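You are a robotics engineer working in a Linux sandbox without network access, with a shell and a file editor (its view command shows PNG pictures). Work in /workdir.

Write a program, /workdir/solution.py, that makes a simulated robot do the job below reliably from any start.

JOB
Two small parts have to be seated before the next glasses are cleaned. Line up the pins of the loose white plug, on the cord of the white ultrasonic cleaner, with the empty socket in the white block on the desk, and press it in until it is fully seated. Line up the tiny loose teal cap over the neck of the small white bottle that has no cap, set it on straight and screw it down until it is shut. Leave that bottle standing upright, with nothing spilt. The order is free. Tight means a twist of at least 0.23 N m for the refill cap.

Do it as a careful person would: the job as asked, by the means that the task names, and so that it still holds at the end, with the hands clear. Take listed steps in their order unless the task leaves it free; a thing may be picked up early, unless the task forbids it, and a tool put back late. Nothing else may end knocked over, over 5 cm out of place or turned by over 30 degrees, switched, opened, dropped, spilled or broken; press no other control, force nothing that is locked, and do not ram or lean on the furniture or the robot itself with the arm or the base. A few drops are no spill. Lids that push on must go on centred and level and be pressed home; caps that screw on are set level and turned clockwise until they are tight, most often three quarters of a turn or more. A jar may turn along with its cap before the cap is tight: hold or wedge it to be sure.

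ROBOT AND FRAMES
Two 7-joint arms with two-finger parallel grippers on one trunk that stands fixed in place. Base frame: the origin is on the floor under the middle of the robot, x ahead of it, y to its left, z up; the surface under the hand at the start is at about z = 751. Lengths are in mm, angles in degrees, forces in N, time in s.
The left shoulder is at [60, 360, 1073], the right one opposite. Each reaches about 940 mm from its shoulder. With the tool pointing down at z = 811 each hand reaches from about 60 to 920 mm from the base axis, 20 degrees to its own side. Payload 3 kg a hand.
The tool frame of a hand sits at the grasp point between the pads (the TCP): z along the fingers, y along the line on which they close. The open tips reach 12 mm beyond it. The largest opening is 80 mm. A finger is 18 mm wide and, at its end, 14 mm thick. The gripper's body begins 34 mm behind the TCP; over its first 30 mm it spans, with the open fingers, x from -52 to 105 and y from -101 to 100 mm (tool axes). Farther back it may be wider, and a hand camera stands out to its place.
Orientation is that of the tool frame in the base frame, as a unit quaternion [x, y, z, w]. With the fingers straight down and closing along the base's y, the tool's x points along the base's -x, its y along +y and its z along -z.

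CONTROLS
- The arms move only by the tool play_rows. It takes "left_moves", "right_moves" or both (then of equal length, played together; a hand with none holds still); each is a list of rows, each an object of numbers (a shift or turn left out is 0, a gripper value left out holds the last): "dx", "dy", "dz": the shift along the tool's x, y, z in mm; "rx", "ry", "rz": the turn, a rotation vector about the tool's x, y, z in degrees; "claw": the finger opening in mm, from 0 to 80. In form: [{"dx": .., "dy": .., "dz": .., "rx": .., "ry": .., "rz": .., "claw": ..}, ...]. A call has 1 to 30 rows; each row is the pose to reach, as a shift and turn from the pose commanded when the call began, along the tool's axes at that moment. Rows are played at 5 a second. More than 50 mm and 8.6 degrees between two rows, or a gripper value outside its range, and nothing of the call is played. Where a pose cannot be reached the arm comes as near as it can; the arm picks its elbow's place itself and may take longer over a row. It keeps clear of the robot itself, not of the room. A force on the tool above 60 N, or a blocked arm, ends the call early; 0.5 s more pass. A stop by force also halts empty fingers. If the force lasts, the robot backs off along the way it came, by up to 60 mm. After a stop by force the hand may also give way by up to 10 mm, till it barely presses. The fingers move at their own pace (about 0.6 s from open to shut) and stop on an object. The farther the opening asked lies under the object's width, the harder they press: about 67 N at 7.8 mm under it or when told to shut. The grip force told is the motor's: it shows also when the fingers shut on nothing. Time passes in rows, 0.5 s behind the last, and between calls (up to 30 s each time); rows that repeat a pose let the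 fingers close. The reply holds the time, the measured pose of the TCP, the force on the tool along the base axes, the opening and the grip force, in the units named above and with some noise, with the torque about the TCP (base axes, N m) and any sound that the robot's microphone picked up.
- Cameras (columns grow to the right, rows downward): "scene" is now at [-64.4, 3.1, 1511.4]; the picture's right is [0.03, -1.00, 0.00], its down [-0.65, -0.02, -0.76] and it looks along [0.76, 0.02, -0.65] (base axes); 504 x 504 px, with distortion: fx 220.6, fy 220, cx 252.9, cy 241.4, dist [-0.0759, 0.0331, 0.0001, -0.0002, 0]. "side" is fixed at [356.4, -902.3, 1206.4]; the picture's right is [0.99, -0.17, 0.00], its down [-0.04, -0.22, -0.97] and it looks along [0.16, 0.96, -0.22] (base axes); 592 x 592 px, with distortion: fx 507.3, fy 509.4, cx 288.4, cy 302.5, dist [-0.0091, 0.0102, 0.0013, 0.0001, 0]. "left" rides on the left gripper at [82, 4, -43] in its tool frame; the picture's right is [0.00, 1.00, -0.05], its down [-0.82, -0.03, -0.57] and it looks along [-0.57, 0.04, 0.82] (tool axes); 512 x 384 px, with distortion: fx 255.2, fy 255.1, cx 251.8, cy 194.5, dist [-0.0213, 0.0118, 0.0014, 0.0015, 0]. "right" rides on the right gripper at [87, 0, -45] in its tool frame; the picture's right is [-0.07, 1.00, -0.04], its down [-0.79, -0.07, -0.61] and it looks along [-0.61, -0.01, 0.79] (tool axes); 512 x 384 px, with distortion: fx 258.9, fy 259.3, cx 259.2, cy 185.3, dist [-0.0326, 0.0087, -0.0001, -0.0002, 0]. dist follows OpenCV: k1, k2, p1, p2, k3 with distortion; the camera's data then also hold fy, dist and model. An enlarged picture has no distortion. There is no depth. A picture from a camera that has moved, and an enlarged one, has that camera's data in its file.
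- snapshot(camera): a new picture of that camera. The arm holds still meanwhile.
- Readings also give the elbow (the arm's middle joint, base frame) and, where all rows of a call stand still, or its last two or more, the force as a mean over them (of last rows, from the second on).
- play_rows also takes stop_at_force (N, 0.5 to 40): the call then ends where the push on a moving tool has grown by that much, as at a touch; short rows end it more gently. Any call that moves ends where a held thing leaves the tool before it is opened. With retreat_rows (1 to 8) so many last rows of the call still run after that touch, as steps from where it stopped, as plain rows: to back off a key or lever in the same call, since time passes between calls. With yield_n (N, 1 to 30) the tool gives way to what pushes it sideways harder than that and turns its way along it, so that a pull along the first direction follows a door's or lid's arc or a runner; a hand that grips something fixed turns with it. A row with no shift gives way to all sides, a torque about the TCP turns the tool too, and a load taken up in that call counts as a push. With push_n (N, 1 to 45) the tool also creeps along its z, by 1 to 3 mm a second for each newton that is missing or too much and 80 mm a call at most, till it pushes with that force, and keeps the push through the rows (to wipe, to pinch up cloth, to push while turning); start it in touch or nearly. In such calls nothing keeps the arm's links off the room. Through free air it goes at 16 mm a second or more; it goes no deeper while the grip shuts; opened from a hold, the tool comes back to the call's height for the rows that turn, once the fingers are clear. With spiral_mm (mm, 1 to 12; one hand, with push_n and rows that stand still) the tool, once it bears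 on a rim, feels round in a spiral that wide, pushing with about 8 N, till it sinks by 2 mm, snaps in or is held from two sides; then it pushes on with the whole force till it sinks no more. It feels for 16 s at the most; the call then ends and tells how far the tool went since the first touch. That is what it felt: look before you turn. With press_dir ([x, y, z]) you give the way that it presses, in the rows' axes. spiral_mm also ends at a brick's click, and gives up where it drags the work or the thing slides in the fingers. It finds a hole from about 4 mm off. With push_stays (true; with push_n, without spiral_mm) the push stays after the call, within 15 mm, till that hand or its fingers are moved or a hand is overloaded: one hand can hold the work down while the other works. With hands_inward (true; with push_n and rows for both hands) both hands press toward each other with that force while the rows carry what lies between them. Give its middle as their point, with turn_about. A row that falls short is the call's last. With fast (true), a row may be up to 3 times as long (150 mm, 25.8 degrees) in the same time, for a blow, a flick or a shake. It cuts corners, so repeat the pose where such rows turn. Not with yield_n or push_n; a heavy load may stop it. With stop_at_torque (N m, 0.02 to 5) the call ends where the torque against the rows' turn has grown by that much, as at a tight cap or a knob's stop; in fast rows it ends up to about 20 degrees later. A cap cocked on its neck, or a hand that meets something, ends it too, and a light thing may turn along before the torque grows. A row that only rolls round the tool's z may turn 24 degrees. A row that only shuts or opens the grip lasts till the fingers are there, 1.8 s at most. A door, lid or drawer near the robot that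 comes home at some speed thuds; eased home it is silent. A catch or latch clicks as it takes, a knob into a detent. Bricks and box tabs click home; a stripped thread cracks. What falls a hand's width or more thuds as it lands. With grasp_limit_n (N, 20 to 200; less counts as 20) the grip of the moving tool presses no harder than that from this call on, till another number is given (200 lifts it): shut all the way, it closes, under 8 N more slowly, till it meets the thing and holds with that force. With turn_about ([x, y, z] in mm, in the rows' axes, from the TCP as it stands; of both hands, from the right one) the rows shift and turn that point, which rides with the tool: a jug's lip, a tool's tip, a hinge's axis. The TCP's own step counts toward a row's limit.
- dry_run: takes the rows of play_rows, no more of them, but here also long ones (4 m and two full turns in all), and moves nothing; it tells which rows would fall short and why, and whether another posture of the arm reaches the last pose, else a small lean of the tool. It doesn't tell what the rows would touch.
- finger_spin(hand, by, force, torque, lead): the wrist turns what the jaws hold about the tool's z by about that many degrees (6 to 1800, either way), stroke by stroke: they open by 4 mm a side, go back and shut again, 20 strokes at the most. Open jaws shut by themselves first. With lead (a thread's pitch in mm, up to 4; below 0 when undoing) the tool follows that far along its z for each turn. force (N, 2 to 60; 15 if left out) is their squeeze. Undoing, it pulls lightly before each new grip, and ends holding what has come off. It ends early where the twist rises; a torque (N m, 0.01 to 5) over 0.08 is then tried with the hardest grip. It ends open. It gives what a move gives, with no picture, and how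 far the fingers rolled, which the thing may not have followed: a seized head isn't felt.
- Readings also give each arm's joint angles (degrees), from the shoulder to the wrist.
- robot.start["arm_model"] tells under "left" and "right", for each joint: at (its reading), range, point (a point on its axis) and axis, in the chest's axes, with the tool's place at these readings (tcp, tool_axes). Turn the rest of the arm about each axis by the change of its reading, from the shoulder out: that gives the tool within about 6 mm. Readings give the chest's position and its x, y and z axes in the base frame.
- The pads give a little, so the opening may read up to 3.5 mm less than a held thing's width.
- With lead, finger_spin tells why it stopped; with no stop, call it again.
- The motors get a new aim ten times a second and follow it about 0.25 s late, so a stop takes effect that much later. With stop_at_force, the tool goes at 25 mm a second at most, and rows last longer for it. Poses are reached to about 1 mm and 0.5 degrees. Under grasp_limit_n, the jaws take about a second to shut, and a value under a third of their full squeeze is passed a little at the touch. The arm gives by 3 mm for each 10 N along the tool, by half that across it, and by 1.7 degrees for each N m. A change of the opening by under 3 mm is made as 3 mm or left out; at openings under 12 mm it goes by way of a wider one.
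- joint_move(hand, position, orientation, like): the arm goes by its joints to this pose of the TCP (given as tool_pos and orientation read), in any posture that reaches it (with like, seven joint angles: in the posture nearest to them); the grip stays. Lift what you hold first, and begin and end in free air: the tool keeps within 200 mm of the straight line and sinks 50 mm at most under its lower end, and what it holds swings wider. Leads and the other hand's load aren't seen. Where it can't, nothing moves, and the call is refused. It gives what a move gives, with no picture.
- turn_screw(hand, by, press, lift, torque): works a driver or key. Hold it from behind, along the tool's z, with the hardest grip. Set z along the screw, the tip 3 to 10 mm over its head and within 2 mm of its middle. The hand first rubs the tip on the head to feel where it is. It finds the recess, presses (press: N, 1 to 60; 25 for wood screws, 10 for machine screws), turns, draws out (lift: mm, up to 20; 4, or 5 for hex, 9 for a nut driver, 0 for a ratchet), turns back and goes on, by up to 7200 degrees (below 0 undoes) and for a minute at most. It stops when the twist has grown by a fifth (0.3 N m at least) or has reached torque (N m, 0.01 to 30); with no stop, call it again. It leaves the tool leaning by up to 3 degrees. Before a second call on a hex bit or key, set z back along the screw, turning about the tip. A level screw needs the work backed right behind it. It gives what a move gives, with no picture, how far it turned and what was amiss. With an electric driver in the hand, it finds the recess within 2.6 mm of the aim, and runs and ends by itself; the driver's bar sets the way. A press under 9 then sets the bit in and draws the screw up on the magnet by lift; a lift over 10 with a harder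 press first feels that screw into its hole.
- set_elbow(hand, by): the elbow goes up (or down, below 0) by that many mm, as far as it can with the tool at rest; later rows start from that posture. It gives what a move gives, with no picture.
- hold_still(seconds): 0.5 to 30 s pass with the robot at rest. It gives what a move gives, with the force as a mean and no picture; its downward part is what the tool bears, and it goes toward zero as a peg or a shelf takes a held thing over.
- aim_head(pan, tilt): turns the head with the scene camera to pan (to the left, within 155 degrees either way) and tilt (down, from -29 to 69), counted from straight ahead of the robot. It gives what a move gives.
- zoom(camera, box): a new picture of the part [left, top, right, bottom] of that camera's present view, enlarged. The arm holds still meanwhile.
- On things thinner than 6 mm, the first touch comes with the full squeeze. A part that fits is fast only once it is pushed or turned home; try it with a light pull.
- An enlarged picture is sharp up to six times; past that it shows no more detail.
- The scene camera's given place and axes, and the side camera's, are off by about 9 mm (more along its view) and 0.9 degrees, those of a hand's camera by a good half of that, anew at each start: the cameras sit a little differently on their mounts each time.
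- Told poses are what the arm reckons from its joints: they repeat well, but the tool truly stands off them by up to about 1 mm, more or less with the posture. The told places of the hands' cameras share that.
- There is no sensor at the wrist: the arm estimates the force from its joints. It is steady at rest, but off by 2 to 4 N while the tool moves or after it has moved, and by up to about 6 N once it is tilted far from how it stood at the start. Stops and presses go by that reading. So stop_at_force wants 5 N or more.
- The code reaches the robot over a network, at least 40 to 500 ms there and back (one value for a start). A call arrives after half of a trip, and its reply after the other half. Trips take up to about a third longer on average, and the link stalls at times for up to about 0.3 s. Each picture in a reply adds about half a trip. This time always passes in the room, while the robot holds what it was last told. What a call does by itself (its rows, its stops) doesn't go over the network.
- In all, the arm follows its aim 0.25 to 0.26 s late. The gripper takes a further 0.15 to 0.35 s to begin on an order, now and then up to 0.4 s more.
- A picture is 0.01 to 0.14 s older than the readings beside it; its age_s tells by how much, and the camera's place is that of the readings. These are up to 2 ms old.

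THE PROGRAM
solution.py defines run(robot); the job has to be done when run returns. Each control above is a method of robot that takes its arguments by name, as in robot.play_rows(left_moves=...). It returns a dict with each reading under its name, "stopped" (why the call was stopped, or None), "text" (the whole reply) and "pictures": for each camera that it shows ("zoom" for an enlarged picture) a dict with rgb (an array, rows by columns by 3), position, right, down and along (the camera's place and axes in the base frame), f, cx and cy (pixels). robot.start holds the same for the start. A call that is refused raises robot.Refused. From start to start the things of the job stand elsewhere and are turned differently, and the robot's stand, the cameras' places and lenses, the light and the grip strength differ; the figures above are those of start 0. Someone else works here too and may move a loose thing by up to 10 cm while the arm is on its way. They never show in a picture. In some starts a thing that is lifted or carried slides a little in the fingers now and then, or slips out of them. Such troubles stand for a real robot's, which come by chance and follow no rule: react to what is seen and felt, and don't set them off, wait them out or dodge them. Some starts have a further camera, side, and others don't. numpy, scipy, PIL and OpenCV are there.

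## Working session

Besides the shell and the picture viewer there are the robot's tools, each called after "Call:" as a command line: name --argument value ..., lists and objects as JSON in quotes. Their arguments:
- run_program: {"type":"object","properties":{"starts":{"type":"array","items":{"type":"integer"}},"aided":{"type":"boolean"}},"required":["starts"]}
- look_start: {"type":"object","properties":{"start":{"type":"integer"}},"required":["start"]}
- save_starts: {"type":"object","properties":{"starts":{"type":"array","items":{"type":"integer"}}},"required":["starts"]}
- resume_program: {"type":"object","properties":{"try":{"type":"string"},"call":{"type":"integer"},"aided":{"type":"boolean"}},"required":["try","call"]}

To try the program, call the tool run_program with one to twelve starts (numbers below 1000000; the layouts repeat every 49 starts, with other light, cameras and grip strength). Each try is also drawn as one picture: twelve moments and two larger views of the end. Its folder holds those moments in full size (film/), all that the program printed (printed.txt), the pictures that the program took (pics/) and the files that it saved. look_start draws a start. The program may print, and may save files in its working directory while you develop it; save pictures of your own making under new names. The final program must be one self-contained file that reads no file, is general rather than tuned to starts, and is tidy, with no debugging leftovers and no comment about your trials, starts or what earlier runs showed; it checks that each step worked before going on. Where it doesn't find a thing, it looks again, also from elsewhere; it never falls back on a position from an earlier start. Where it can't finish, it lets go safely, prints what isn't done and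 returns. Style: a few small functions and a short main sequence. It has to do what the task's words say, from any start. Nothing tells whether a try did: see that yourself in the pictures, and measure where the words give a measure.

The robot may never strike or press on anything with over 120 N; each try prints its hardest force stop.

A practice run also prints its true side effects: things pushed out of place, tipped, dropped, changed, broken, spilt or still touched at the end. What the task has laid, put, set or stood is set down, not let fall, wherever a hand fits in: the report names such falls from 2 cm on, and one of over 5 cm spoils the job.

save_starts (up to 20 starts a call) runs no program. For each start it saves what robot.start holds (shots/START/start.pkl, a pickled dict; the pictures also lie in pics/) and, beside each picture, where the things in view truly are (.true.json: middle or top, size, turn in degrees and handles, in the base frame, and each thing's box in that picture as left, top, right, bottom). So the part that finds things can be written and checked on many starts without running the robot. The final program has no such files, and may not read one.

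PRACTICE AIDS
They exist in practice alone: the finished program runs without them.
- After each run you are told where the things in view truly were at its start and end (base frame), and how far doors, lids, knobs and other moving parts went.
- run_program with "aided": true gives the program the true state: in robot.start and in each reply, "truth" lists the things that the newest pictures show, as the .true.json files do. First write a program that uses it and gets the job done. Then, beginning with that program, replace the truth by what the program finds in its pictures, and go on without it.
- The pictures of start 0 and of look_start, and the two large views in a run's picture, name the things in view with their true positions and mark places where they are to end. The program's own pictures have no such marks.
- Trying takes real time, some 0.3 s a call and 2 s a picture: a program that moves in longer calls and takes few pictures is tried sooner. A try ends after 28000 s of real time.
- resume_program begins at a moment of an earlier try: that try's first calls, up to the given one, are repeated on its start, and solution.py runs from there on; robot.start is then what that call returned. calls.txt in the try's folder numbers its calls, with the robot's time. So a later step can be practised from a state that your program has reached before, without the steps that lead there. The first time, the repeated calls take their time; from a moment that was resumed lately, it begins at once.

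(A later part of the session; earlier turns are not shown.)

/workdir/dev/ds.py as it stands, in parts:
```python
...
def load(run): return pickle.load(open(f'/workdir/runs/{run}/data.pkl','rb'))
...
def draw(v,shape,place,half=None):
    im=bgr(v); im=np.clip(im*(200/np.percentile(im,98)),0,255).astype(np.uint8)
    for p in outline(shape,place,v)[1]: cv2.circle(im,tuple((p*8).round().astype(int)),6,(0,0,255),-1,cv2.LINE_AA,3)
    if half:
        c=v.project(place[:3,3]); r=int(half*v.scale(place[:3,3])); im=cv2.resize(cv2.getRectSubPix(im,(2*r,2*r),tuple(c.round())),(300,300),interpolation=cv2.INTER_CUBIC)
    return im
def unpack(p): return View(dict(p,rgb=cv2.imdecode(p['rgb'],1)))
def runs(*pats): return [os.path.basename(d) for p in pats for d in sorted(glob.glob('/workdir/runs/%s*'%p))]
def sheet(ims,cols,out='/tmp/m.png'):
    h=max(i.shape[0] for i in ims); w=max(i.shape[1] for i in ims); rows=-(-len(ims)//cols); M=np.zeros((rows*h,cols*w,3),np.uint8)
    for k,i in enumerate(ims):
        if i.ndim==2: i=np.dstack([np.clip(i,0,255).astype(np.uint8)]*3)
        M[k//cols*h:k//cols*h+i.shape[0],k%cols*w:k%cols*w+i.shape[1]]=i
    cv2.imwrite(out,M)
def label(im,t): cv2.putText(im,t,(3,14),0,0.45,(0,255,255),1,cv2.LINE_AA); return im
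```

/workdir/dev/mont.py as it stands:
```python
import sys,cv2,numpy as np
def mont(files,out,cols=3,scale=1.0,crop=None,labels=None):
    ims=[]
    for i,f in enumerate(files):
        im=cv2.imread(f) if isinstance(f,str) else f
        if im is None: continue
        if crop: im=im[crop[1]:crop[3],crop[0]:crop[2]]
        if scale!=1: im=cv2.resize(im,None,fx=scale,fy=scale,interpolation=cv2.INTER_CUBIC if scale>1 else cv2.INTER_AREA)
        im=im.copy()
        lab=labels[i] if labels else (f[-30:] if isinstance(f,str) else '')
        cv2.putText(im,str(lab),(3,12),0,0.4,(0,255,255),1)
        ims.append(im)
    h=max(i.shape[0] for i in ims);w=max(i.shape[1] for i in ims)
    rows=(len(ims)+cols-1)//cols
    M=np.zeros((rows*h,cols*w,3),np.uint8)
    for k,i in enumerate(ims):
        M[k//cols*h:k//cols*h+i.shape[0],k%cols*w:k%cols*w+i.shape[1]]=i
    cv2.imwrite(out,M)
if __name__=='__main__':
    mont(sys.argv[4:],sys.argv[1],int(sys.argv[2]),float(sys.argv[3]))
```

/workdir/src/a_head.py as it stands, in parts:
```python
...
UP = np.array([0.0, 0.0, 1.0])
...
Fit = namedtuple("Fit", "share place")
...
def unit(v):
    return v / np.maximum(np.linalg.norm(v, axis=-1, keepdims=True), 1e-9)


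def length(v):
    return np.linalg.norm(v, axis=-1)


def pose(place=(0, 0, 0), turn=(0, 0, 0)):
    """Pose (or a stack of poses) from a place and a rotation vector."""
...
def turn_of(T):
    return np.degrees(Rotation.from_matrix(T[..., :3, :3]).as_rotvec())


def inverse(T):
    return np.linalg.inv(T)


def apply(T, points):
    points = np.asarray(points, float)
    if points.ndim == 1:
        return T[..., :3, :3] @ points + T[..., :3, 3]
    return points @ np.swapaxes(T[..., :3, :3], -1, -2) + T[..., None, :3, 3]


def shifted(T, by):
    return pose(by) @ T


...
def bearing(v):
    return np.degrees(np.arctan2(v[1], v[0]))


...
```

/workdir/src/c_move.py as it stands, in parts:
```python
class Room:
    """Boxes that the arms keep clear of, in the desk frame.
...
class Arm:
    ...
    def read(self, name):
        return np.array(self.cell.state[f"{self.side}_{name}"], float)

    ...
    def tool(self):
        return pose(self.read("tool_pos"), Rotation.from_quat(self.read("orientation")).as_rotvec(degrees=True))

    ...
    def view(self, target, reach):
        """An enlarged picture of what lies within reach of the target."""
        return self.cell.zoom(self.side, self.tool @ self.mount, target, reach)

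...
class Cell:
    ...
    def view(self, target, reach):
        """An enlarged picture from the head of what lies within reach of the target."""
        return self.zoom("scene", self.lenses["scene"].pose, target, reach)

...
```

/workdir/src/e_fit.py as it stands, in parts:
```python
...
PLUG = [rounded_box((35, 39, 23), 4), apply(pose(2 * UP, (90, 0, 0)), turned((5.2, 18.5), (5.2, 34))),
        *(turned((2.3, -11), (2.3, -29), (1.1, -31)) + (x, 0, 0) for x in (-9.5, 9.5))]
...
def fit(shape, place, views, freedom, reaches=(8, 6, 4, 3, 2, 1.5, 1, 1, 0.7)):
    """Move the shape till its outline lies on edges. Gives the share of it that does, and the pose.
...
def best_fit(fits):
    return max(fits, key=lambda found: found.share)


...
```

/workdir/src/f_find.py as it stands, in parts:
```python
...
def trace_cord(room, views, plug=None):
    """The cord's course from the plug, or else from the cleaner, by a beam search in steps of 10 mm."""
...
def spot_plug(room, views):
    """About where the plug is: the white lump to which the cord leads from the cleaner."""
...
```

View /tmp/m.png

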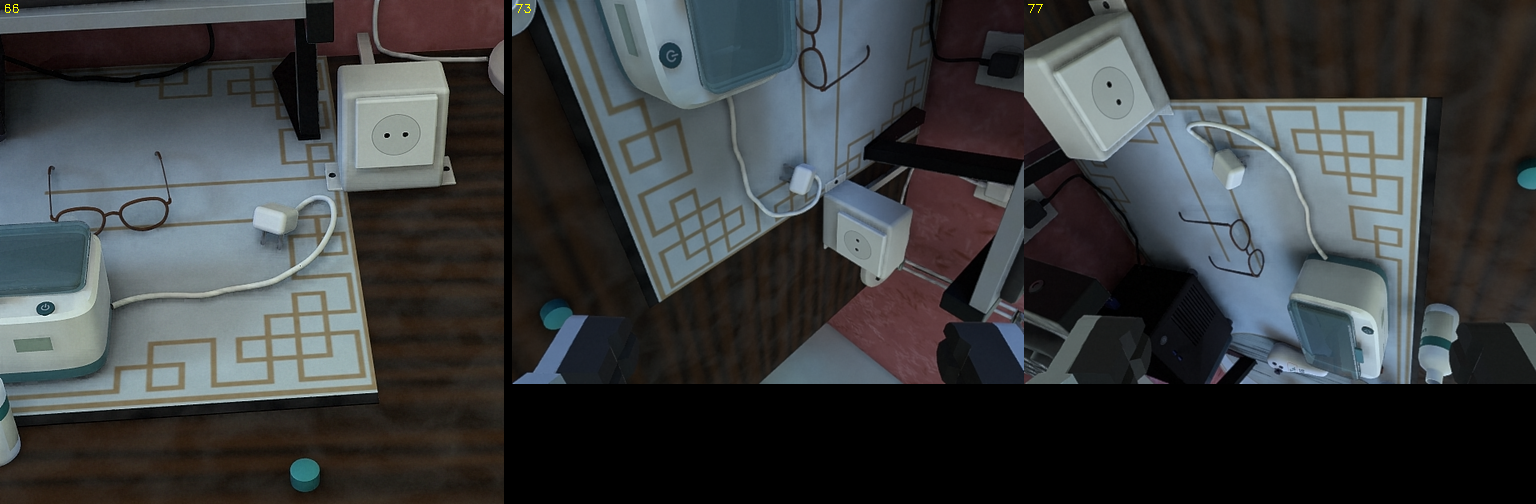

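```bash
cd /workdir && cp -r src src_bak_058 && cat > /tmp/q.py <<'E'
exec(open('/workdir/dev/ds.py').read())
D=load('058_start242'); room=Room(); room.desk=D['desk']; I=inverse(room.desk)
for e in D['cord0']:
    V=[unpack(p) for p in e['views']]
    c=trace_cord(room,V); print(len(V),trace_cord.score); print(apply(I,c)[::9].round()); print(apply(I,spot_plug(room,V)))
E
python /tmp/q.py
```

```text
3 110.63299775441139
[[-161.  297.   13.]
 [-152.  272.   12.]
 [-141.  246.    6.]
 [-141.  217.    4.]
 [-138.  188.    4.]
 [-134.  159.    4.]
 [-133.  131.   11.]
 [-120.  106.   16.]
 [-101.   85.   22.]
 [ -74.   74.   21.]
 [ -45.   69.   22.]
 [ -18.   74.   17.]
 [   7.   71.    5.]
 [  35.   67.    2.]]
[27.18 32.33 33.72]
3 110.39174378671315
[[-165.  298.   16.]
 [-154.  274.   15.]
 [-140.  251.    5.]
 [-140.  223.    3.]
 [-140.  193.    4.]
 [-135.  164.    5.]
 [-133.  136.    9.]
 [-121.  110.   16.]
 [-103.   88.   21.]
 [ -77.   75.   22.]
 [ -48.   70.   22.]
 [ -20.   73.   18.]
 [   4.   72.    3.]
 [  30.   63.    0.]]
[31.57 28.97 30.43]
```

```bash
cd /workdir && cat > dev/sp.py <<'E'
# sp.py RUN...: accuracy of spot_plug on the first wide views
exec(open('/workdir/dev/ds.py').read())
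out=[]
for r in runs(*sys.argv[1:]):
    try: D=load(r); D['desk']; D['cord0']
    except Exception: continue
    room=Room(); room.desk=D['desk']; I=inverse(room.desk)
    C=D.get('cord',[])
    for i,e in enumerate(D['cord0']):
        V=[unpack(p) for p in e['views']]
        if len(C)==len(D['cord0']) and 'plug' in C[i]: true=C[i]['plug'][:3,3]
        elif i==0: true=np.array(D['truth']['ultrasonic cleaner plug'][0]['centre'])+8*UP
        else: continue
        d=length(spot_plug(room,V)-true); out.append(d)
        if d>20: print(r,i,len(V),round(d),round(trace_cord.score),flush=True)
print(len(out),np.percentile(out,(50,90,100)))
E
export OMP_NUM_THREADS=1 OPENBLAS_NUM_THREADS=1; (time python dev/sp.py 052 053 054 055 056 > /tmp/o1 2>&1) & python dev/sp.py 057 058 > /tmp/o2 2>&1; wait; cat /tmp/o1 /tmp/o2
```

```text
054_start204 0 3 22 115
41 [10.46 14.79 21.89]
058_start242 0 3 136 109
33 [ 10.14  18.04 135.61]
real	1m10.358s
user	1m8.008s
sys	0m1.206s
```

```bash
cd /workdir && for r in 057_start222 058_start243 058_start244; do echo == $r; grep -E "in hand|near|touch|spiral|^  in |TROUBLE|plan_plug|survey" runs/$r/log.txt | cut -c1-260 | head -24; done
```

```text
== 057_start222
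#55 survey  socket [ 942.8 -210.1  828.6] yaw -92.8 [ 1.3 -0.2 -8.1  0.1  0.6 -0.1] [ 0.2 -2.3 -1.1 -0.9 -0.1 -0.3] [-4.8  1.7  2.3  0.8  0.1  0.2] n=10 (6s)
#93 plan_plugging Plan(0.29 right [  13.   51.    6.   82.   -7.   19. -179.] [ 905.7 -208.2  834.5] z[ 0.53 -0.03 -0.85] h177) {side l29 r11 h0.0 a-0 w-203} 
  in hand 0.9 [-0.13  0.19  0.5 ] [-2.19 22.14  7.72]
  near 189.7 [889.6, -206.5, 834.6] F [0.8, 0.2, 1.4] gap 39.2 ([902.0, -211.0, 829.0], -109.0, 90) ([944.0, -211.0, 829.0], -93.0, 90)
  touch 20.2 191.6 [896.8, -207.4, 833.8] F [0.7, 0.7, 0.5] gap 39.1 ([910.0, -212.0, 829.0], -109.0, 90)
   #132 play_ r 208.8 [901.7, -199.7, 834.6] F [-7.7, 1.3, 0.2] Tz -0.21 0.17 gap 38.8 64.1 [ 34.  72. -37.  60.  31.  27.  32.] {'push_n': 15, 'spiral_mm': 5} ['the right tool went since the first touch: [4.9, 7.6, 0.0]']
  spiral 15.7 208.8 [901.7, -199.7, 834.6] F [-7.7, 1.3, 0.2] gap 38.8 ([915.0, -204.0, 829.0], -108.0, 89)
  in hand 0.95 [ 0.06 -0.33 -0.19] [ 0.02  1.95 -2.18]
  near 215.7 [889.4, -207.0, 834.5] F [0.4, 0.1, 0.3] gap 38.6 ([902.0, -212.0, 829.0], -110.0, 89) ([944.0, -211.0, 829.0], -93.0, 90)
  touch 20.1 217.7 [896.8, -206.6, 833.8] F [0.4, 0.1, 0.6] gap 38.6 ([910.0, -212.0, 828.0], -110.0, 89)
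   #140 play_ r 235.0 [896.9, -209.6, 838.2] F [-8.5, 2.9, 1.0] Tz -0.25 0.13 gap 38.3 63.9 [ 36.  71. -39.  63.  28.  27.  36.] {'push_n': 15, 'spiral_mm': 5} ['the right tool went since the first touch: [-0.2, -2.8, 4.2]']
  spiral 19.9 235.0 [896.9, -209.6, 838.2] F [-8.5, 2.9, 1.0] gap 38.3 ([909.0, -215.0, 833.0], -110.0, 89)
  in hand 0.94 [-0.77  0.5   0.38] [-0.88 -2.42 -1.  ]
  near 241.8 [890.0, -207.3, 834.0] F [1.0, 0.3, -0.7] gap 38.3 ([903.0, -212.0, 829.0], -108.0, 89) ([944.0, -211.0, 829.0], -93.0, 90)
  touch 20.6 243.7 [896.5, -208.4, 832.2] F [-0.3, -0.4, 0.6] gap 38.2 ([910.0, -213.0, 827.0], -108.0, 90)
   #148 play_ r 261.0 [896.5, -212.8, 829.5] F [-7.7, 0.2, 3.0] Tz -0.14 -0.03 gap 38.2 63.8 [ 35.  71. -37.  64.  26.  23.  34.] {'push_n': 15, 'spiral_mm': 5} ['the right tool went since the first touch: [-0.2, -4.6, -3.9]']
  spiral 20.4 261.0 [896.5, -212.8, 829.5] F [-7.7, 0.2, 3.0] gap 38.2 ([909.0, -217.0, 824.0], -108.0, 89)
TROUBLE plug_in the pins did not find the holes
#207 plan_plugging Plan(-0.30 right [  43.   58.  -25.   76.  -12.   21. -121.] [ 906.5 -208.3  835. ] z[ 0.41 -0.02 -0.91] h177) {side l37 r-17 h0.0 a0 w-170} 
  in hand 0.92 [-0.18  2.58  2.72] [-5.51  1.41 -4.74]
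  near 411.5 [893.3, -207.3, 833.1] F [0.2, 0.1, 1.2] gap 37.9 ([905.0, -209.0, 830.0], -98.0, 94) ([944.0, -211.0, 829.0], -93.0, 90)
  touch 13.9 414.2 [906.1, -206.2, 830.9] F [1.6, 1.5, -2.1] gap 37.7 ([917.0, -208.0, 827.0], -98.0, 94)
  in 13.2 415.8 [906.8, -206.2, 831.2] F [1.7, 2.9, -1.7] gap 37.6 ([918.0, -208.0, 828.0], -97.0, 94)
  touch 12.7 435.5 [882.3, -206.4, 829.6] F [1.8, -0.1, 1.3] gap 0.0 ([918.0, -208.0, 828.0], -97.0, 91)
== 058_start243
#57 survey  socket [ 829.7 -181.4  827.2] yaw -94.0 [-2.8 -1.4 -3.4  0.5 -0.9  0. ] [-0.8 -1.6 -0.9  0.2 -0.4 -0. ] [ 4.4 -1.5 -9.7 -0.2  0.3  0.1] n=11 (8s)
#93 plan_plugging Plan(1.73 right [  32.   22.   13.  132. -117.   39.  -33.] [ 791.8 -178.7  832.5] z[ 0.64 -0.05 -0.77] h176) {side l52 r-0 h0.0 a-0 w-188} (24s)
  in hand 0.93 [-0.45 -0.22  0.96] [ -0.08 -14.28   0.57]
  near 204.9 [776.8, -179.6, 833.5] F [-1.4, 1.4, 3.4] gap 36.1 ([791.0, -176.0, 827.0], -79.0, 89) ([830.0, -181.0, 827.0], -94.0, 90)
  touch 22.0 206.9 [782.0, -179.1, 832.4] F [-1.6, 2.5, -1.3] gap 36.1 ([796.0, -176.0, 826.0], -79.0, 89)
   #130 play_ r 224.1 [786.7, -186.7, 834.2] F [-3.8, -2.2, 1.6] Tz 0.03 -0.51 gap 36.0 36.9 [ 18.  47. -10. 102. -28. -11.  33.] {'push_n': 15, 'spiral_mm': 5} ['the right tool went since the first touch: [4.2, -8.1, 1.1]']
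  spiral 16.7 224.1 [786.7, -186.7, 834.2] F [-3.8, -2.2, 1.6] gap 36.0 ([800.0, -184.0, 827.0], -80.0, 88)
  in hand 0.96 [-1.18  0.05  0.21] [ 0.12 27.78 -0.38]
  near 230.0 [776.6, -178.2, 832.8] F [-1.5, 1.3, -1.1] gap 36.0 ([790.0, -182.0, 825.0], -107.0, 88) ([830.0, -181.0, 827.0], -94.0, 90)
  touch 20.8 231.9 [782.6, -178.0, 832.4] F [-1.3, 2.9, 0.3] gap 36.0 ([796.0, -181.0, 825.0], -107.0, 88)
   #137 play_ r 248.0 [788.2, -171.9, 834.8] F [-1.6, 1.5, 1.5] Tz 0.17 -0.46 gap 36.0 36.9 [ 47.  54. -36. 100.  -3.   2.  51.] {'push_n': 15, 'spiral_mm': 5} ['the right tool went since the first touch: [5.2, 6.0, 2.2]', 'stopped in row 12 (right hand): it s
  spiral 15.7 248.0 [788.2, -171.9, 834.8] F [-1.6, 1.5, 1.5] gap 36.0 ([801.0, -175.0, 827.0], -106.0, 88)
  in hand 0.93 [ 1.21 -0.64  0.72] [ -0.33 -28.13  -0.81]
  near 255.1 [777.4, -178.1, 833.2] F [-1.2, 1.9, 1.4] gap 36.0 ([791.0, -175.0, 826.0], -79.0, 88) ([830.0, -181.0, 827.0], -94.0, 90)
  touch 21.5 257.1 [782.8, -177.8, 832.7] F [-2.8, 2.1, -0.3] gap 36.0 ([796.0, -175.0, 826.0], -80.0, 88)
   #145 play_ r 275.3 [787.1, -185.8, 834.8] F [-1.0, 1.0, 0.3] Tz 0.03 -0.16 gap 36.0 37.1 [ 22.  47. -12. 103. -21. -10.  30.] {'push_n': 15, 'spiral_mm': 5} ['the right tool went since the first touch: [4.3, -7.1, 1.7]', 'stopped in row 12 (right hand): it 
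  spiral 16.6 275.3 [787.1, -185.8, 834.8] F [-1.0, 1.0, 0.3] gap 36.0 ([800.0, -183.0, 827.0], -82.0, 88)
TROUBLE plug_in the pins did not find the holes
#197 plan_plugging Plan(0.53 right [ 18.  30.  20. 107. -16.  46. -89.] [ 789.9 -178.6  830. ] z[ 0.91 -0.06 -0.41] h-4) {side^ l1 r0 h0.0 a0 w41} (14s)
  in hand 0.93 [-0.82  2.62  2.07] [ 1.75 -0.57 -1.3 ]
  near 418.1 [775.9, -176.7, 832.6] F [-2.3, 2.4, -4.1] gap 36.0 ([791.0, -177.0, 827.0], 86.0, 91) ([830.0, -181.0, 827.0], -94.0, 90)
  touch 7.5 421.6 [795.4, -178.8, 831.8] F [0.6, -1.5, -3.8] gap 36.0 ([810.0, -180.0, 826.0], 85.0, 90)
  in 7.5 422.4 [795.4, -178.9, 831.9] F [-7.6, -4.7, -2.9] gap 36.0 ([810.0, -180.0, 827.0], 86.0, 90)
  touch 13.2 434.6 [768.7, -177.3, 828.2] F [-1.1, 0.6, 0.2] gap 0.0 ([810.0, -180.0, 826.0], 85.0, 92)
== 058_start244
#63 survey  socket [956.6 -90.8 827.9] yaw -85.4 [ 1.1  1.9 -7.  -0.5  0.5  0.1] [-2.7 -0.6 -8.5 -0.3  0.2 -0.2] [-1.2 -4.3 -2.7 -0.  -0.3  0.1] n=11 (7s)
#100 plan_plugging Plan(0.56 right [  44.   38.  -11.  104.  -50.   15. -103.] [917.4 -93.9 831.8] z[ 0.83  0.07 -0.56] h-175) {side l34 r-8 h0.0 a0 w-182} (24s)
  in hand 0.75 [-1.12  1.27  0.5 ] [  3.12 -16.85  -6.79]
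  near 257.9 [902.4, -97.6, 831.0] F [0.1, -0.1, -1.1] gap 38.4 ([916.0, -93.0, 826.0], -71.0, 86) ([958.0, -91.0, 828.0], -86.0, 90)
  touch 19.8 260.1 [910.0, -97.0, 830.2] F [-0.3, -0.2, -0.8] gap 38.3 ([923.0, -92.0, 826.0], -71.0, 86)
   #137 play_ r 276.3 [915.7, -101.6, 834.0] F [-0.5, -0.5, -1.6] Tz 0.01 0.06 gap 37.3 24.1 [16. 76.  0. 53. -9. -0.  2.] {'push_n': 15, 'spiral_mm': 5} ['the right tool went since the first touch: [5.5, -4.4, 3.3]', 'stopped in row 12 (right hand): it sank a
  spiral 14.5 276.3 [915.7, -101.6, 834.0] F [-0.5, -0.5, -1.6] gap 37.3 ([929.0, -98.0, 830.0], -73.0, 84)
  in 14.5 278.0 [915.7, -101.6, 834.0] F [-0.1, -0.7, -1.3] gap 37.3 ([929.0, -98.0, 829.0], -73.0, 84)
  touch 13.2 296.8 [895.6, -94.9, 828.9] F [0.4, -2.0, 1.5] gap 0.0 ([933.0, 15.0, 769.0], -20.0, 27)
TROUBLE plug_in the plug is not in the socket
#214 plan_plugging  NONE 
#269 plan_plugging Plan(2.40 right [  21.   61.   -1.   50.   10.   74. -173.] [917.4 -93.9 831.8] z[ 0.83  0.07 -0.56] h5) {side l10 r1 h0.0 a0 w-5} (8s)
  in hand 0.95 [ 0.08  0.44 -0.56] [4.18 1.23 3.63]
  near 576.1 [901.2, -94.9, 832.3] F [-0.6, -0.9, -0.6] gap 39.4 ([917.0, -94.0, 828.0], -83.0, 85) ([958.0, -91.0, 828.0], -86.0, 90)
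  touch 17.8 578.5 [910.3, -94.1, 832.2] F [-1.2, -0.5, 1.1] gap 39.3 ([925.0, -93.0, 828.0], -83.0, 86)
   #305 play_ r 589.6 [922.5, -93.0, 829.4] F [0.7, 0.3, 0.6] Tz 0.04 0.22 gap 36.3 27.7 [  25.   81.  -19.   45.   -7.    7. -146.] {'push_n': 15, 'spiral_mm': 5} ['the right tool went since the first touch: [11.9, 1.7, -2.8]', 'stopped in row 12 (right hand)
  spiral 5.6 589.6 [922.5, -93.0, 829.4] F [0.7, 0.3, 0.6] gap 36.3 ([937.0, -92.0, 827.0], -87.0, 91)
  in 5.4 590.6 [922.7, -93.0, 829.4] F [-10.4, -2.2, 2.4] gap 36.3 ([937.0, -92.0, 827.0], -87.0, 91)
  touch 12.8 611.5 [896.1, -95.8, 829.0] F [1.3, -1.6, 1.6] gap 0.0 ([937.0, -93.0, 828.0], -87.0, 89)
```

```bash
cd /workdir && cat > dev/ih.py <<'E'
# ih.py RUN...: in-hand fits against the truth
exec(open('/workdir/dev/ds.py').read())
def recs(*pats):
    for r in runs(*pats):
        try: D=load(r); H=D['hand']
        except Exception: continue
        for i,e in enumerate(H):
            if e.get('truth') and 'tool' in e: yield r,i,e
def err(P,t):
    yaw=bearing(P[:3,0]); d=(yaw-t['yaw']+90)%180-90
    return np.r_[d,np.degrees(np.arccos(P[2,2]))-t['tilt'],apply(P,(0,0,-9.5))-t['centre']]
if __name__=='__main__':
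    ims=[]
    for r,i,e in recs(*sys.argv[1:]):
        t=e['truth']; v=unpack(e['view'])
        print(r[:3],r[9:],i,'gap',e['gap'],'plan',err(e['plug'],t).round(),'seen',err(e['seen'],t).round(),t['size'],apply(inverse(e['seen']),v.pose[:3,3]).round())
        ims.append(label(cv2.resize(draw(v,PLUG,e['seen'],45),(220,220),interpolation=cv2.INTER_AREA),r[9:]+':%d %.0f'%(i,err(e['seen'],t)[0])))
    sheet(ims,8)
E
python dev/ih.py 054 055 056 057 058
```

```text
054 198 0 gap 35.8 plan [-1. -0.  0. -0.  1.] seen [ 0. -2. -0. -0.  0.] [36.0, 40.0, 43.0] [ -6. 110.  -4.]
054 201 0 gap 36.1 plan [ 1.  1.  2.  0. -2.] seen [ 2. -4.  1.  1. -2.] [36.0, 40.0, 43.0] [  5. -44. 104.]
054 202 0 gap 39.6 plan [-5.  1. -1. -0. -1.] seen [ 10. -15.  -0.   2.  -2.] [36.0, 40.0, 43.0] [-30. -57.  74.]
054 202 1 gap 36.0 plan [-0.  0. -0.  1. -0.] seen [-2. -1. -0.  0. -0.] [36.0, 40.0, 43.0] [ -2. -50.  82.]
054 203 0 gap 35.9 plan [ 1. -0. -1.  1.  0.] seen [-0.  7. -0.  1.  1.] [36.0, 40.0, 43.0] [ -5. 105. -15.]
054 204 0 gap 36.0 plan [-0.  1. -0.  1. -1.] seen [ 0. -1. -0.  1. -0.] [36.0, 40.0, 43.0] [ 3. 96. 28.]
054 206 0 gap 36.3 plan [-1.  1.  1. -0.  1.] seen [ 0. -5.  0.  0. -0.] [36.0, 40.0, 43.0] [  1. -26. 115.]
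056 207 0 gap 36.0 plan [-2.  1. -0.  0.  1.] seen [ 0.  2. -0.  0.  1.] [36.0, 40.0, 43.0] [ -2.  90. -26.]
056 208 0 gap 39.5 plan [ 3.  0.  0.  0. -1.] seen [ 2. -0. -1. -2.  0.] [36.0, 40.0, 43.0] [-9. 88.  5.]
056 210 0 gap 36.0 plan [ 0. -0. -1.  0.  1.] seen [-1. -4. -1. -0.  0.] [36.0, 40.0, 43.0] [  6. -44.  89.]
056 212 0 gap 39.8 plan [ 6. -0. -1.  1.  2.] seen [ 0.  0.  0. -0.  2.] [36.0, 40.0, 43.0] [  1. 104.   7.]
056 213 0 gap 9.5 plan [-6.  1.  3. -1.  1.] seen [-1.  1.  2.  0. -2.] [36.0, 40.0, 43.0] [  -1. -136.    0.]
056 215 0 gap 36.0 plan [-1. -0. -1.  0. -1.] seen [-0. -2. -0.  1. -0.] [36.0, 40.0, 43.0] [  7. -28. 111.]
056 217 0 gap 36.0 plan [-0.  0.  0.  0.  0.] seen [-0. -1. -0.  0.  1.] [36.0, 40.0, 43.0] [ -6. 107.  -4.]
057 218 0 gap 36.2 plan [-1.  0.  3.  0. -1.] seen [-0. -1.  3.  1. -0.] [36.0, 40.0, 43.0] [ 5. 97.  2.]
057 219 0 gap 36.1 plan [ 1. -0.  1.  0.  1.] seen [ 0. -1.  0. -0.  1.] [36.0, 40.0, 43.0] [ -4. 108.   8.]
057 220 0 gap 35.0 plan [-0.  4. -6.  1. 25.] seen [  1. -21.  -6.   1.  11.] [36.0, 40.0, 43.0] [  9. 103.  38.]
057 221 0 gap 35.3 plan [ 0.  4. -0. -0. -1.] seen [-2. -1.  0. -1. -1.] [36.0, 40.0, 43.0] [ -3. -86.  66.]
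057 222 0 gap 39.4 plan [-6.  1.  0. -0. -0.] seen [16. -2. -1.  3. -1.] [36.0, 40.0, 43.0] [-29.  -2.  95.]
057 222 1 gap 38.8 plan [15.  1. -0.  4. -0.] seen [17.  1.  0.  4. -1.] [36.0, 40.0, 43.0] [-33.  -3.  94.]
057 222 2 gap 38.3 plan [17.  1.  0.  4. -1.] seen [15.  0. -0.  4. -0.] [36.0, 40.0, 43.0] [-28.  -6.  95.]
057 222 3 gap 38.0 plan [ 4.  2.  1.  1. -2.] seen [ 5. -4. -1.  1. -0.] [36.0, 40.0, 43.0] [ 6.  3. 97.]
057 223 0 gap 36.0 plan [-0.  0.  1. -0.  0.] seen [ 0. -0. -0.  0.  0.] [36.0, 40.0, 43.0] [  0. 101.  18.]
057 225 0 gap 36.1 plan [ 0.  1.  0.  1. -1.] seen [ 0. -0. -0. -0. -1.] [36.0, 40.0, 43.0] [-10.  99.  18.]
057 226 0 gap 36.5 plan [-2. -2. -0.  0.  3.] seen [-1. -1. -0.  0.  1.] [36.0, 40.0, 43.0] [ -1. 110.  -3.]
057 227 0 gap 35.9 plan [-2. 20. -1. -1. 12.] seen [-19.   7.  -1.  -5.   4.] [36.0, 40.0, 43.0] [ 24. -17.  92.]
057 227 1 gap 35.9 plan [-20.   6.  -0.  -6.   5.] seen [-6. -3.  1. -2.  1.] [36.0, 40.0, 43.0] [  1. -30.  93.]
058 230 0 gap 36.1 plan [-1.  0. -2.  1. -1.] seen [-15.   4.  -4.  -2.   1.] [36.0, 40.0, 43.0] [ 21. -14.  93.]
058 230 1 gap 36.0 plan [-14.   5.  -2.  -3.   1.] seen [-3. -4. -2. -0. -1.] [36.0, 40.0, 43.0] [  5. -28.  92.]
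058 231 0 gap 38.3 plan [ 1.  1.  0.  0. -1.] seen [ 6.  2. -1.  2.  0.] [36.0, 40.0, 43.0] [ -7. -19. 116.]
058 237 0 gap 36.0 plan [-0. -1.  0.  0.  0.] seen [ 0. -0. -1.  0.  0.] [36.0, 40.0, 43.0] [-2. 97. 34.]
058 238 0 gap 36.0 plan [ 0. -2. -0. -1. -0.] seen [ 1. -5. -0. -0.  0.] [36.0, 40.0, 43.0] [  0. -44.  95.]
058 240 0 gap 35.9 plan [ 0.  1. -0. -1. -1.] seen [ 0.  0. -0. -1. -1.] [36.0, 40.0, 43.0] [ -0. -83.  52.]
058 241 0 gap 42.3 plan [-9.  2.  0. -1.  1.] seen [-2.  3. -1.  1.  1.] [36.0, 40.0, 43.0] [  9.  94. -14.]
058 243 0 gap 36.2 plan [-1.  0. -0. -1.  2.] seen [-15.   0.  -1.  -3.   2.] [36.0, 40.0, 43.0] [ 24. -13. 106.]
058 243 1 gap 36.0 plan [-15.   2.  -1.  -2.   1.] seen [13.  2. -2.  4.  1.] [36.0, 40.0, 43.0] [-26. -13. 106.]
058 243 2 gap 36.0 plan [13.  2.  0.  3.  2.] seen [-15.   2.  -2.  -3.   1.] [36.0, 40.0, 43.0] [ 25. -14. 105.]
058 243 3 gap 36.0 plan [ 0.  1.  1. -0.  3.] seen [ 1. -1. -1. -1. -0.] [36.0, 40.0, 43.0] [   1. -111.   18.]
058 244 0 gap 38.5 plan [ 1. -0.  1. -0. -0.] seen [-15.   2.  -0.  -2.   1.] [36.0, 40.0, 43.0] [ 34. -43.  95.]
058 244 1 gap 39.5 plan [-3.  0. -0.  1. -1.] seen [-1.  5.  0.  1.  1.] [36.0, 40.0, 43.0] [  8. 107. -16.]
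```

View /tmp/m.png

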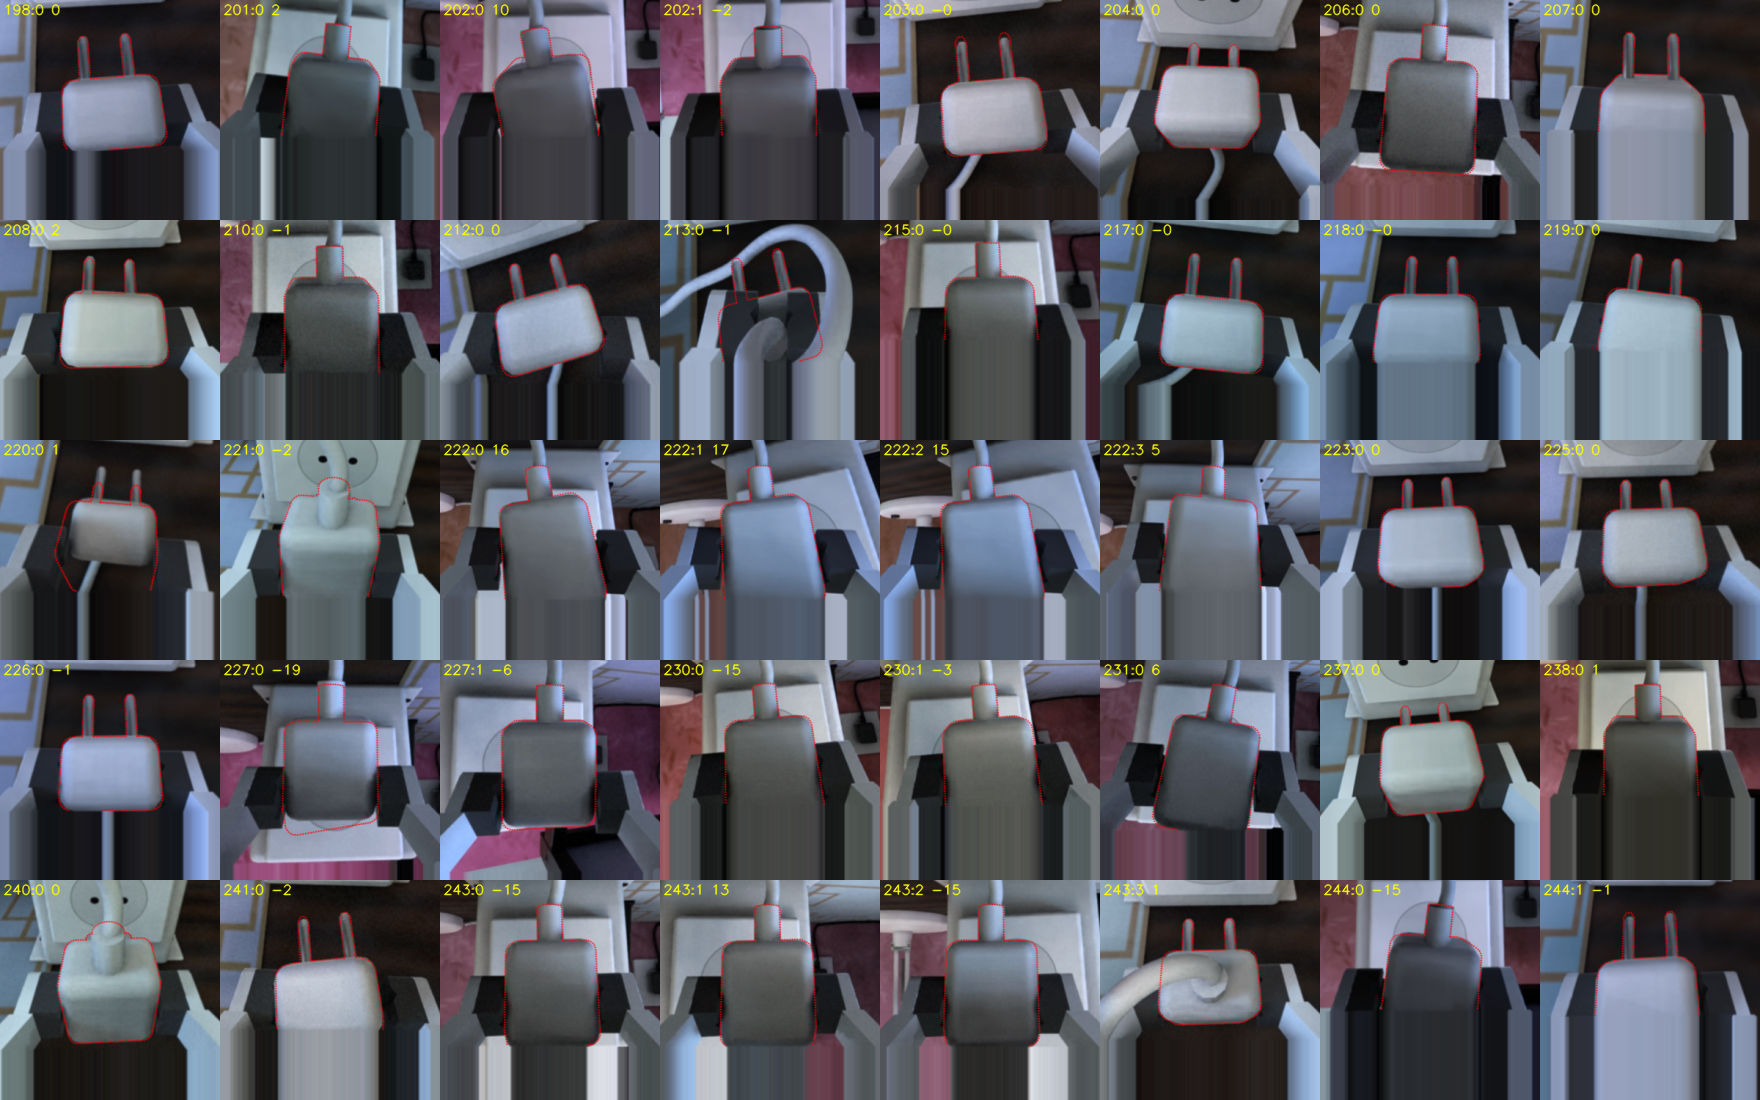

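```bash
cd /workdir && cat > /tmp/q.py <<'E'
__name__='x'
exec(open('/workdir/dev/ih.py').read())
out=[]; prev=None
for r,i,e in recs('05'):
    t=e['truth']; view=unpack(e['view']); tool=e['tool']; plug=e['plug']
    if e['gap']<20 or abs(err(plug,t)[0])>10: continue
    held=inverse(tool)@plug
    pins=unit(view.pose[:3,3]-plug[:3,3])@plug[:3,2]<0.5
    G=[shifted(tool@pose(turn=(0,pitch,0))@held@pose(turn=(0,roll,0)),-slid*UP) for pitch in (0,15,-15) for roll in ((0,14,-14) if pins else (0,)) for slid in (0,10,20)]
    F=[fit(PLUG,g,[view],(.5,3,3,5,4*pins,1),(6,5,4,3,2,1.5,1.2,1)) for g in G]
    F=[Fit(s-length(turn_of(inverse(plug)@p))/400-length((p-plug)[:3,3])/300,p) for s,p in F]
    s,p=best_fit(F)
    tip=lambda P:(lambda d:np.r_[d[:2],d[3]+np.radians(d[0])*21,d[4]+np.radians(d[1])*21])(err(P,t))
    print(r[:3],r[9:],i,int(pins),'%.2f'%s,'plan',tip(plug).round(),'old',tip(e['seen']).round(),'new',tip(p).round()); out.append([pins,*[length(tip(x)[2:]) for x in (plug,e['seen'],p)]])
out=np.array(out)
for k in (0,1): print(np.percentile(out[out[:,0]==k,1:],(50,80,100),axis=0))
E
python /tmp/q.py
```

```text
051 40 0 0 0.85 plan [-1.  8. -1.  6.] old [ 0.  0. -1. -1.] new [-1.  2. -2.  0.]
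051 40 1 0 0.70 plan [-3.  1. -2. -2.] old [-1.  2. -1. -0.] new [-3.  2. -2. -0.]
053 13 0 0 0.83 plan [-0.  5.  1.  3.] old [-0.  0.  0.  0.] new [-0.  1.  1.  0.]
053 28 0 0 0.77 plan [2. 1. 2. 1.] old [-0.  0.  0.  0.] new [ 2.  0.  1. -0.]
054 198 0 1 0.96 plan [-1. -0. -1.  1.] old [ 0. -2. -0. -0.] new [ 0. -2. -0. -0.]
054 201 0 0 0.95 plan [ 1.  1.  1. -2.] old [ 2. -4.  1. -4.] new [ 1. -4.  1. -4.]
054 202 0 0 0.57 plan [-5.  1. -2. -0.] old [ 10. -15.   6.  -8.] new [ -5. -15.  -2.  -8.]
054 202 1 0 0.96 plan [-0.  0.  1. -0.] old [-2. -1. -0. -1.] new [-0. -1.  1. -1.]
054 203 0 1 0.93 plan [ 1. -0.  1.  0.] old [-0.  7.  1.  4.] new [-0. -1.  1.  0.]
054 204 0 1 0.96 plan [-0.  1.  1. -1.] old [ 0. -1.  1. -1.] new [ 0. -1.  1. -1.]
054 206 0 0 0.91 plan [-1.  1. -0.  2.] old [ 0. -5.  0. -2.] new [-1. -5. -0. -2.]
056 207 0 1 0.99 plan [-2.  1. -0.  1.] old [0. 2. 0. 2.] new [-0.  2.  0.  2.]
056 208 0 1 0.84 plan [ 3.  0.  1. -1.] old [ 2. -0. -1.  0.] new [ 1. -0. -1.  0.]
056 210 0 0 0.97 plan [ 0. -0.  0.  1.] old [-1. -4. -0. -1.] new [ 0. -3.  0. -1.]
056 212 0 1 0.93 plan [ 6. -0.  3.  1.] old [ 0.  0. -0.  2.] new [ 0.  0. -0.  2.]
056 215 0 0 0.91 plan [-1. -0. -0. -1.] old [-0. -2.  1. -1.] new [-1. -2.  0. -1.]
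056 217 0 1 0.95 plan [-0.  0.  0.  0.] old [-0. -1.  0.  1.] new [-0. -1.  0.  1.]
057 218 0 1 0.95 plan [-1.  0. -0. -1.] old [-0. -1.  1. -1.] new [-0. -1.  1. -1.]
057 219 0 1 0.96 plan [ 1. -0.  1.  1.] old [ 0. -1. -0.  0.] new [ 0. -1. -0.  0.]
057 220 0 1 0.58 plan [-0.  4.  1. 26.] old [  1. -21.   2.   3.] new [  1. -21.   2.   3.]
057 221 0 0 0.77 plan [ 0.  4. -0.  0.] old [-2. -1. -2. -1.] new [ 0.  1. -0. -0.]
057 222 0 0 0.61 plan [-6.  1. -3. -0.] old [16. -2.  9. -2.] new [-7. 17. -4.  9.]
057 222 3 0 0.89 plan [ 4.  2.  2. -1.] old [ 5. -4.  3. -2.] new [ 4. -4.  2. -2.]
057 223 0 1 0.99 plan [-0.  0. -0.  1.] old [ 0. -0.  0. -0.] new [ 0. -0.  0. -0.]
057 225 0 1 0.97 plan [ 0.  1.  1. -0.] old [ 0. -0. -0. -1.] new [ 0. -0. -0. -1.]
057 226 0 1 0.95 plan [-2. -2. -1.  3.] old [-1. -1.  0.  0.] new [-0. -2.  0. -0.]
057 227 0 0 0.80 plan [-2. 20. -1. 19.] old [-19.   7. -13.   7.] new [-2. -2. -2. -0.]
058 230 0 0 0.95 plan [-1.  0.  0. -1.] old [-15.   4.  -8.   2.] new [-0. -4.  1. -2.]
058 231 0 0 0.85 plan [ 1.  1.  1. -1.] old [6. 2. 4. 1.] new [ 0. -6.  1. -3.]
058 237 0 1 0.95 plan [-0. -1.  0.  0.] old [ 0. -0.  1. -0.] new [ 0. -0.  1. -0.]
058 238 0 0 0.96 plan [ 0. -2. -1. -1.] old [ 1. -5. -0. -2.] new [ 0. -5. -1. -2.]
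058 240 0 0 0.85 plan [ 0.  1. -1. -1.] old [ 0.  0. -1. -1.] new [ 0.  0. -1. -1.]
058 241 0 1 0.93 plan [-9.  2. -4.  2.] old [-2.  3.  0.  2.] new [-2.  3.  0.  2.]
058 243 0 0 0.93 plan [-1.  0. -1.  2.] old [-15.   0.  -8.   2.] new [-1. -2.  0.  0.]
058 243 3 1 0.92 plan [ 0.  1. -0.  3.] old [ 1. -1. -1. -0.] new [ 0. -1. -1. -0.]
058 244 0 0 0.66 plan [ 1. -0.  0. -1.] old [-15.   2.  -8.   2.] new [2. 1. 2. 1.]
058 244 1 1 0.94 plan [-3.  0.  0. -0.] old [-1.  5.  1.  2.] new [-1.  5.  1.  2.]
[[ 1.85  2.01  1.71]
 [ 2.74  8.15  3.04]
 [19.46 14.37  9.54]]
[[ 0.95  1.03  0.87]
 [ 3.02  1.85  1.81]
 [26.32  3.77  3.55]]
```

```bash
cd /workdir && sed -i 's/^    F=\[Fit.*//; s/    s,p=best_fit(F)/    s,p=best_fit(F); p=p if s>.78 else plug/' /tmp/q.py && python /tmp/q.py | awk '{print}' | sed 's/old.*new/new/' | cut -c1-90 | tail -43
```

```text
051 40 0 0 0.87 plan [-1.  8. -1.  6.] new [-1.  2. -2.  0.]
051 40 1 0 0.72 plan [-3.  1. -2. -2.] new [-3.  1. -2. -2.]
053 13 0 0 0.85 plan [-0.  5.  1.  3.] new [-0.  1.  1.  0.]
053 28 0 0 0.78 plan [2. 1. 2. 1.] new [2. 1. 2. 1.]
054 198 0 1 0.97 plan [-1. -0. -1.  1.] new [ 0. -2. -0. -0.]
054 201 0 0 0.96 plan [ 1.  1.  1. -2.] new [ 1. -4.  1. -4.]
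054 202 0 0 0.62 plan [-5.  1. -2. -0.] new [-5.  1. -2. -0.]
054 202 1 0 0.96 plan [-0.  0.  1. -0.] new [-0. -1.  1. -1.]
054 203 0 1 0.94 plan [ 1. -0.  1.  0.] new [-0. -1.  1.  0.]
054 204 0 1 0.96 plan [-0.  1.  1. -1.] new [ 0. -1.  1. -1.]
054 206 0 0 0.93 plan [-1.  1. -0.  2.] new [-1. -5. -0. -2.]
056 207 0 1 0.99 plan [-2.  1. -0.  1.] new [-0.  2.  0.  2.]
056 208 0 1 0.86 plan [ 3.  0.  1. -1.] new [ 1. -0. -1.  0.]
056 210 0 0 0.98 plan [ 0. -0.  0.  1.] new [ 0. -3.  0. -1.]
056 212 0 1 0.95 plan [ 6. -0.  3.  1.] new [ 0.  0. -0.  2.]
056 215 0 0 0.92 plan [-1. -0. -0. -1.] new [-1. -2.  0. -1.]
056 217 0 1 0.95 plan [-0.  0.  0.  0.] new [-0. -1.  0.  1.]
057 218 0 1 0.96 plan [-1.  0. -0. -1.] new [-0. -1.  1. -1.]
057 219 0 1 0.96 plan [ 1. -0.  1.  1.] new [ 0. -1. -0.  0.]
057 220 0 1 0.69 plan [-0.  4.  1. 26.] new [-0.  4.  1. 26.]
057 221 0 0 0.79 plan [ 0.  4. -0.  0.] new [ 0. -1. -0. -1.]
057 222 0 0 0.66 plan [-6.  1. -3. -0.] new [-6.  1. -3. -0.]
057 222 3 0 0.92 plan [ 4.  2.  2. -1.] new [ 4. -4.  2. -2.]
057 223 0 1 0.99 plan [-0.  0. -0.  1.] new [ 0. -0.  0. -0.]
057 225 0 1 0.98 plan [ 0.  1.  1. -0.] new [ 0. -0. -0. -1.]
057 226 0 1 0.96 plan [-2. -2. -1.  3.] new [-0. -2.  0. -0.]
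057 227 0 0 0.88 plan [-2. 20. -1. 19.] new [-2. -2. -2. -0.]
058 230 0 0 0.97 plan [-1.  0.  0. -1.] new [-0. -4.  1. -2.]
058 231 0 0 0.88 plan [ 1.  1.  1. -1.] new [ 0. -6.  1. -3.]
058 237 0 1 0.95 plan [-0. -1.  0.  0.] new [ 0. -0.  1. -0.]
058 238 0 0 0.97 plan [ 0. -2. -1. -1.] new [ 0. -5. -1. -2.]
058 240 0 0 0.85 plan [ 0.  1. -1. -1.] new [ 0.  0. -1. -1.]
058 241 0 1 0.96 plan [-9.  2. -4.  2.] new [-2.  3.  0.  2.]
058 243 0 0 0.94 plan [-1.  0. -1.  2.] new [-1. -2.  0.  0.]
058 243 3 1 0.93 plan [ 0.  1. -0.  3.] new [ 0. -1. -1. -0.]
058 244 0 0 0.68 plan [ 1. -0.  0. -1.] new [ 1. -0.  0. -1.]
058 244 1 1 0.95 plan [-3.  0.  0. -0.] new [-1.  5.  1.  2.]
[[ 1.85  2.01  1.7 ]
 [ 2.74  8.15  2.67]
 [19.46 14.37  3.81]]
[[ 0.95  1.03  0.88]
 [ 3.02  1.85  1.81]
 [26.32  3.77 26.32]]
```

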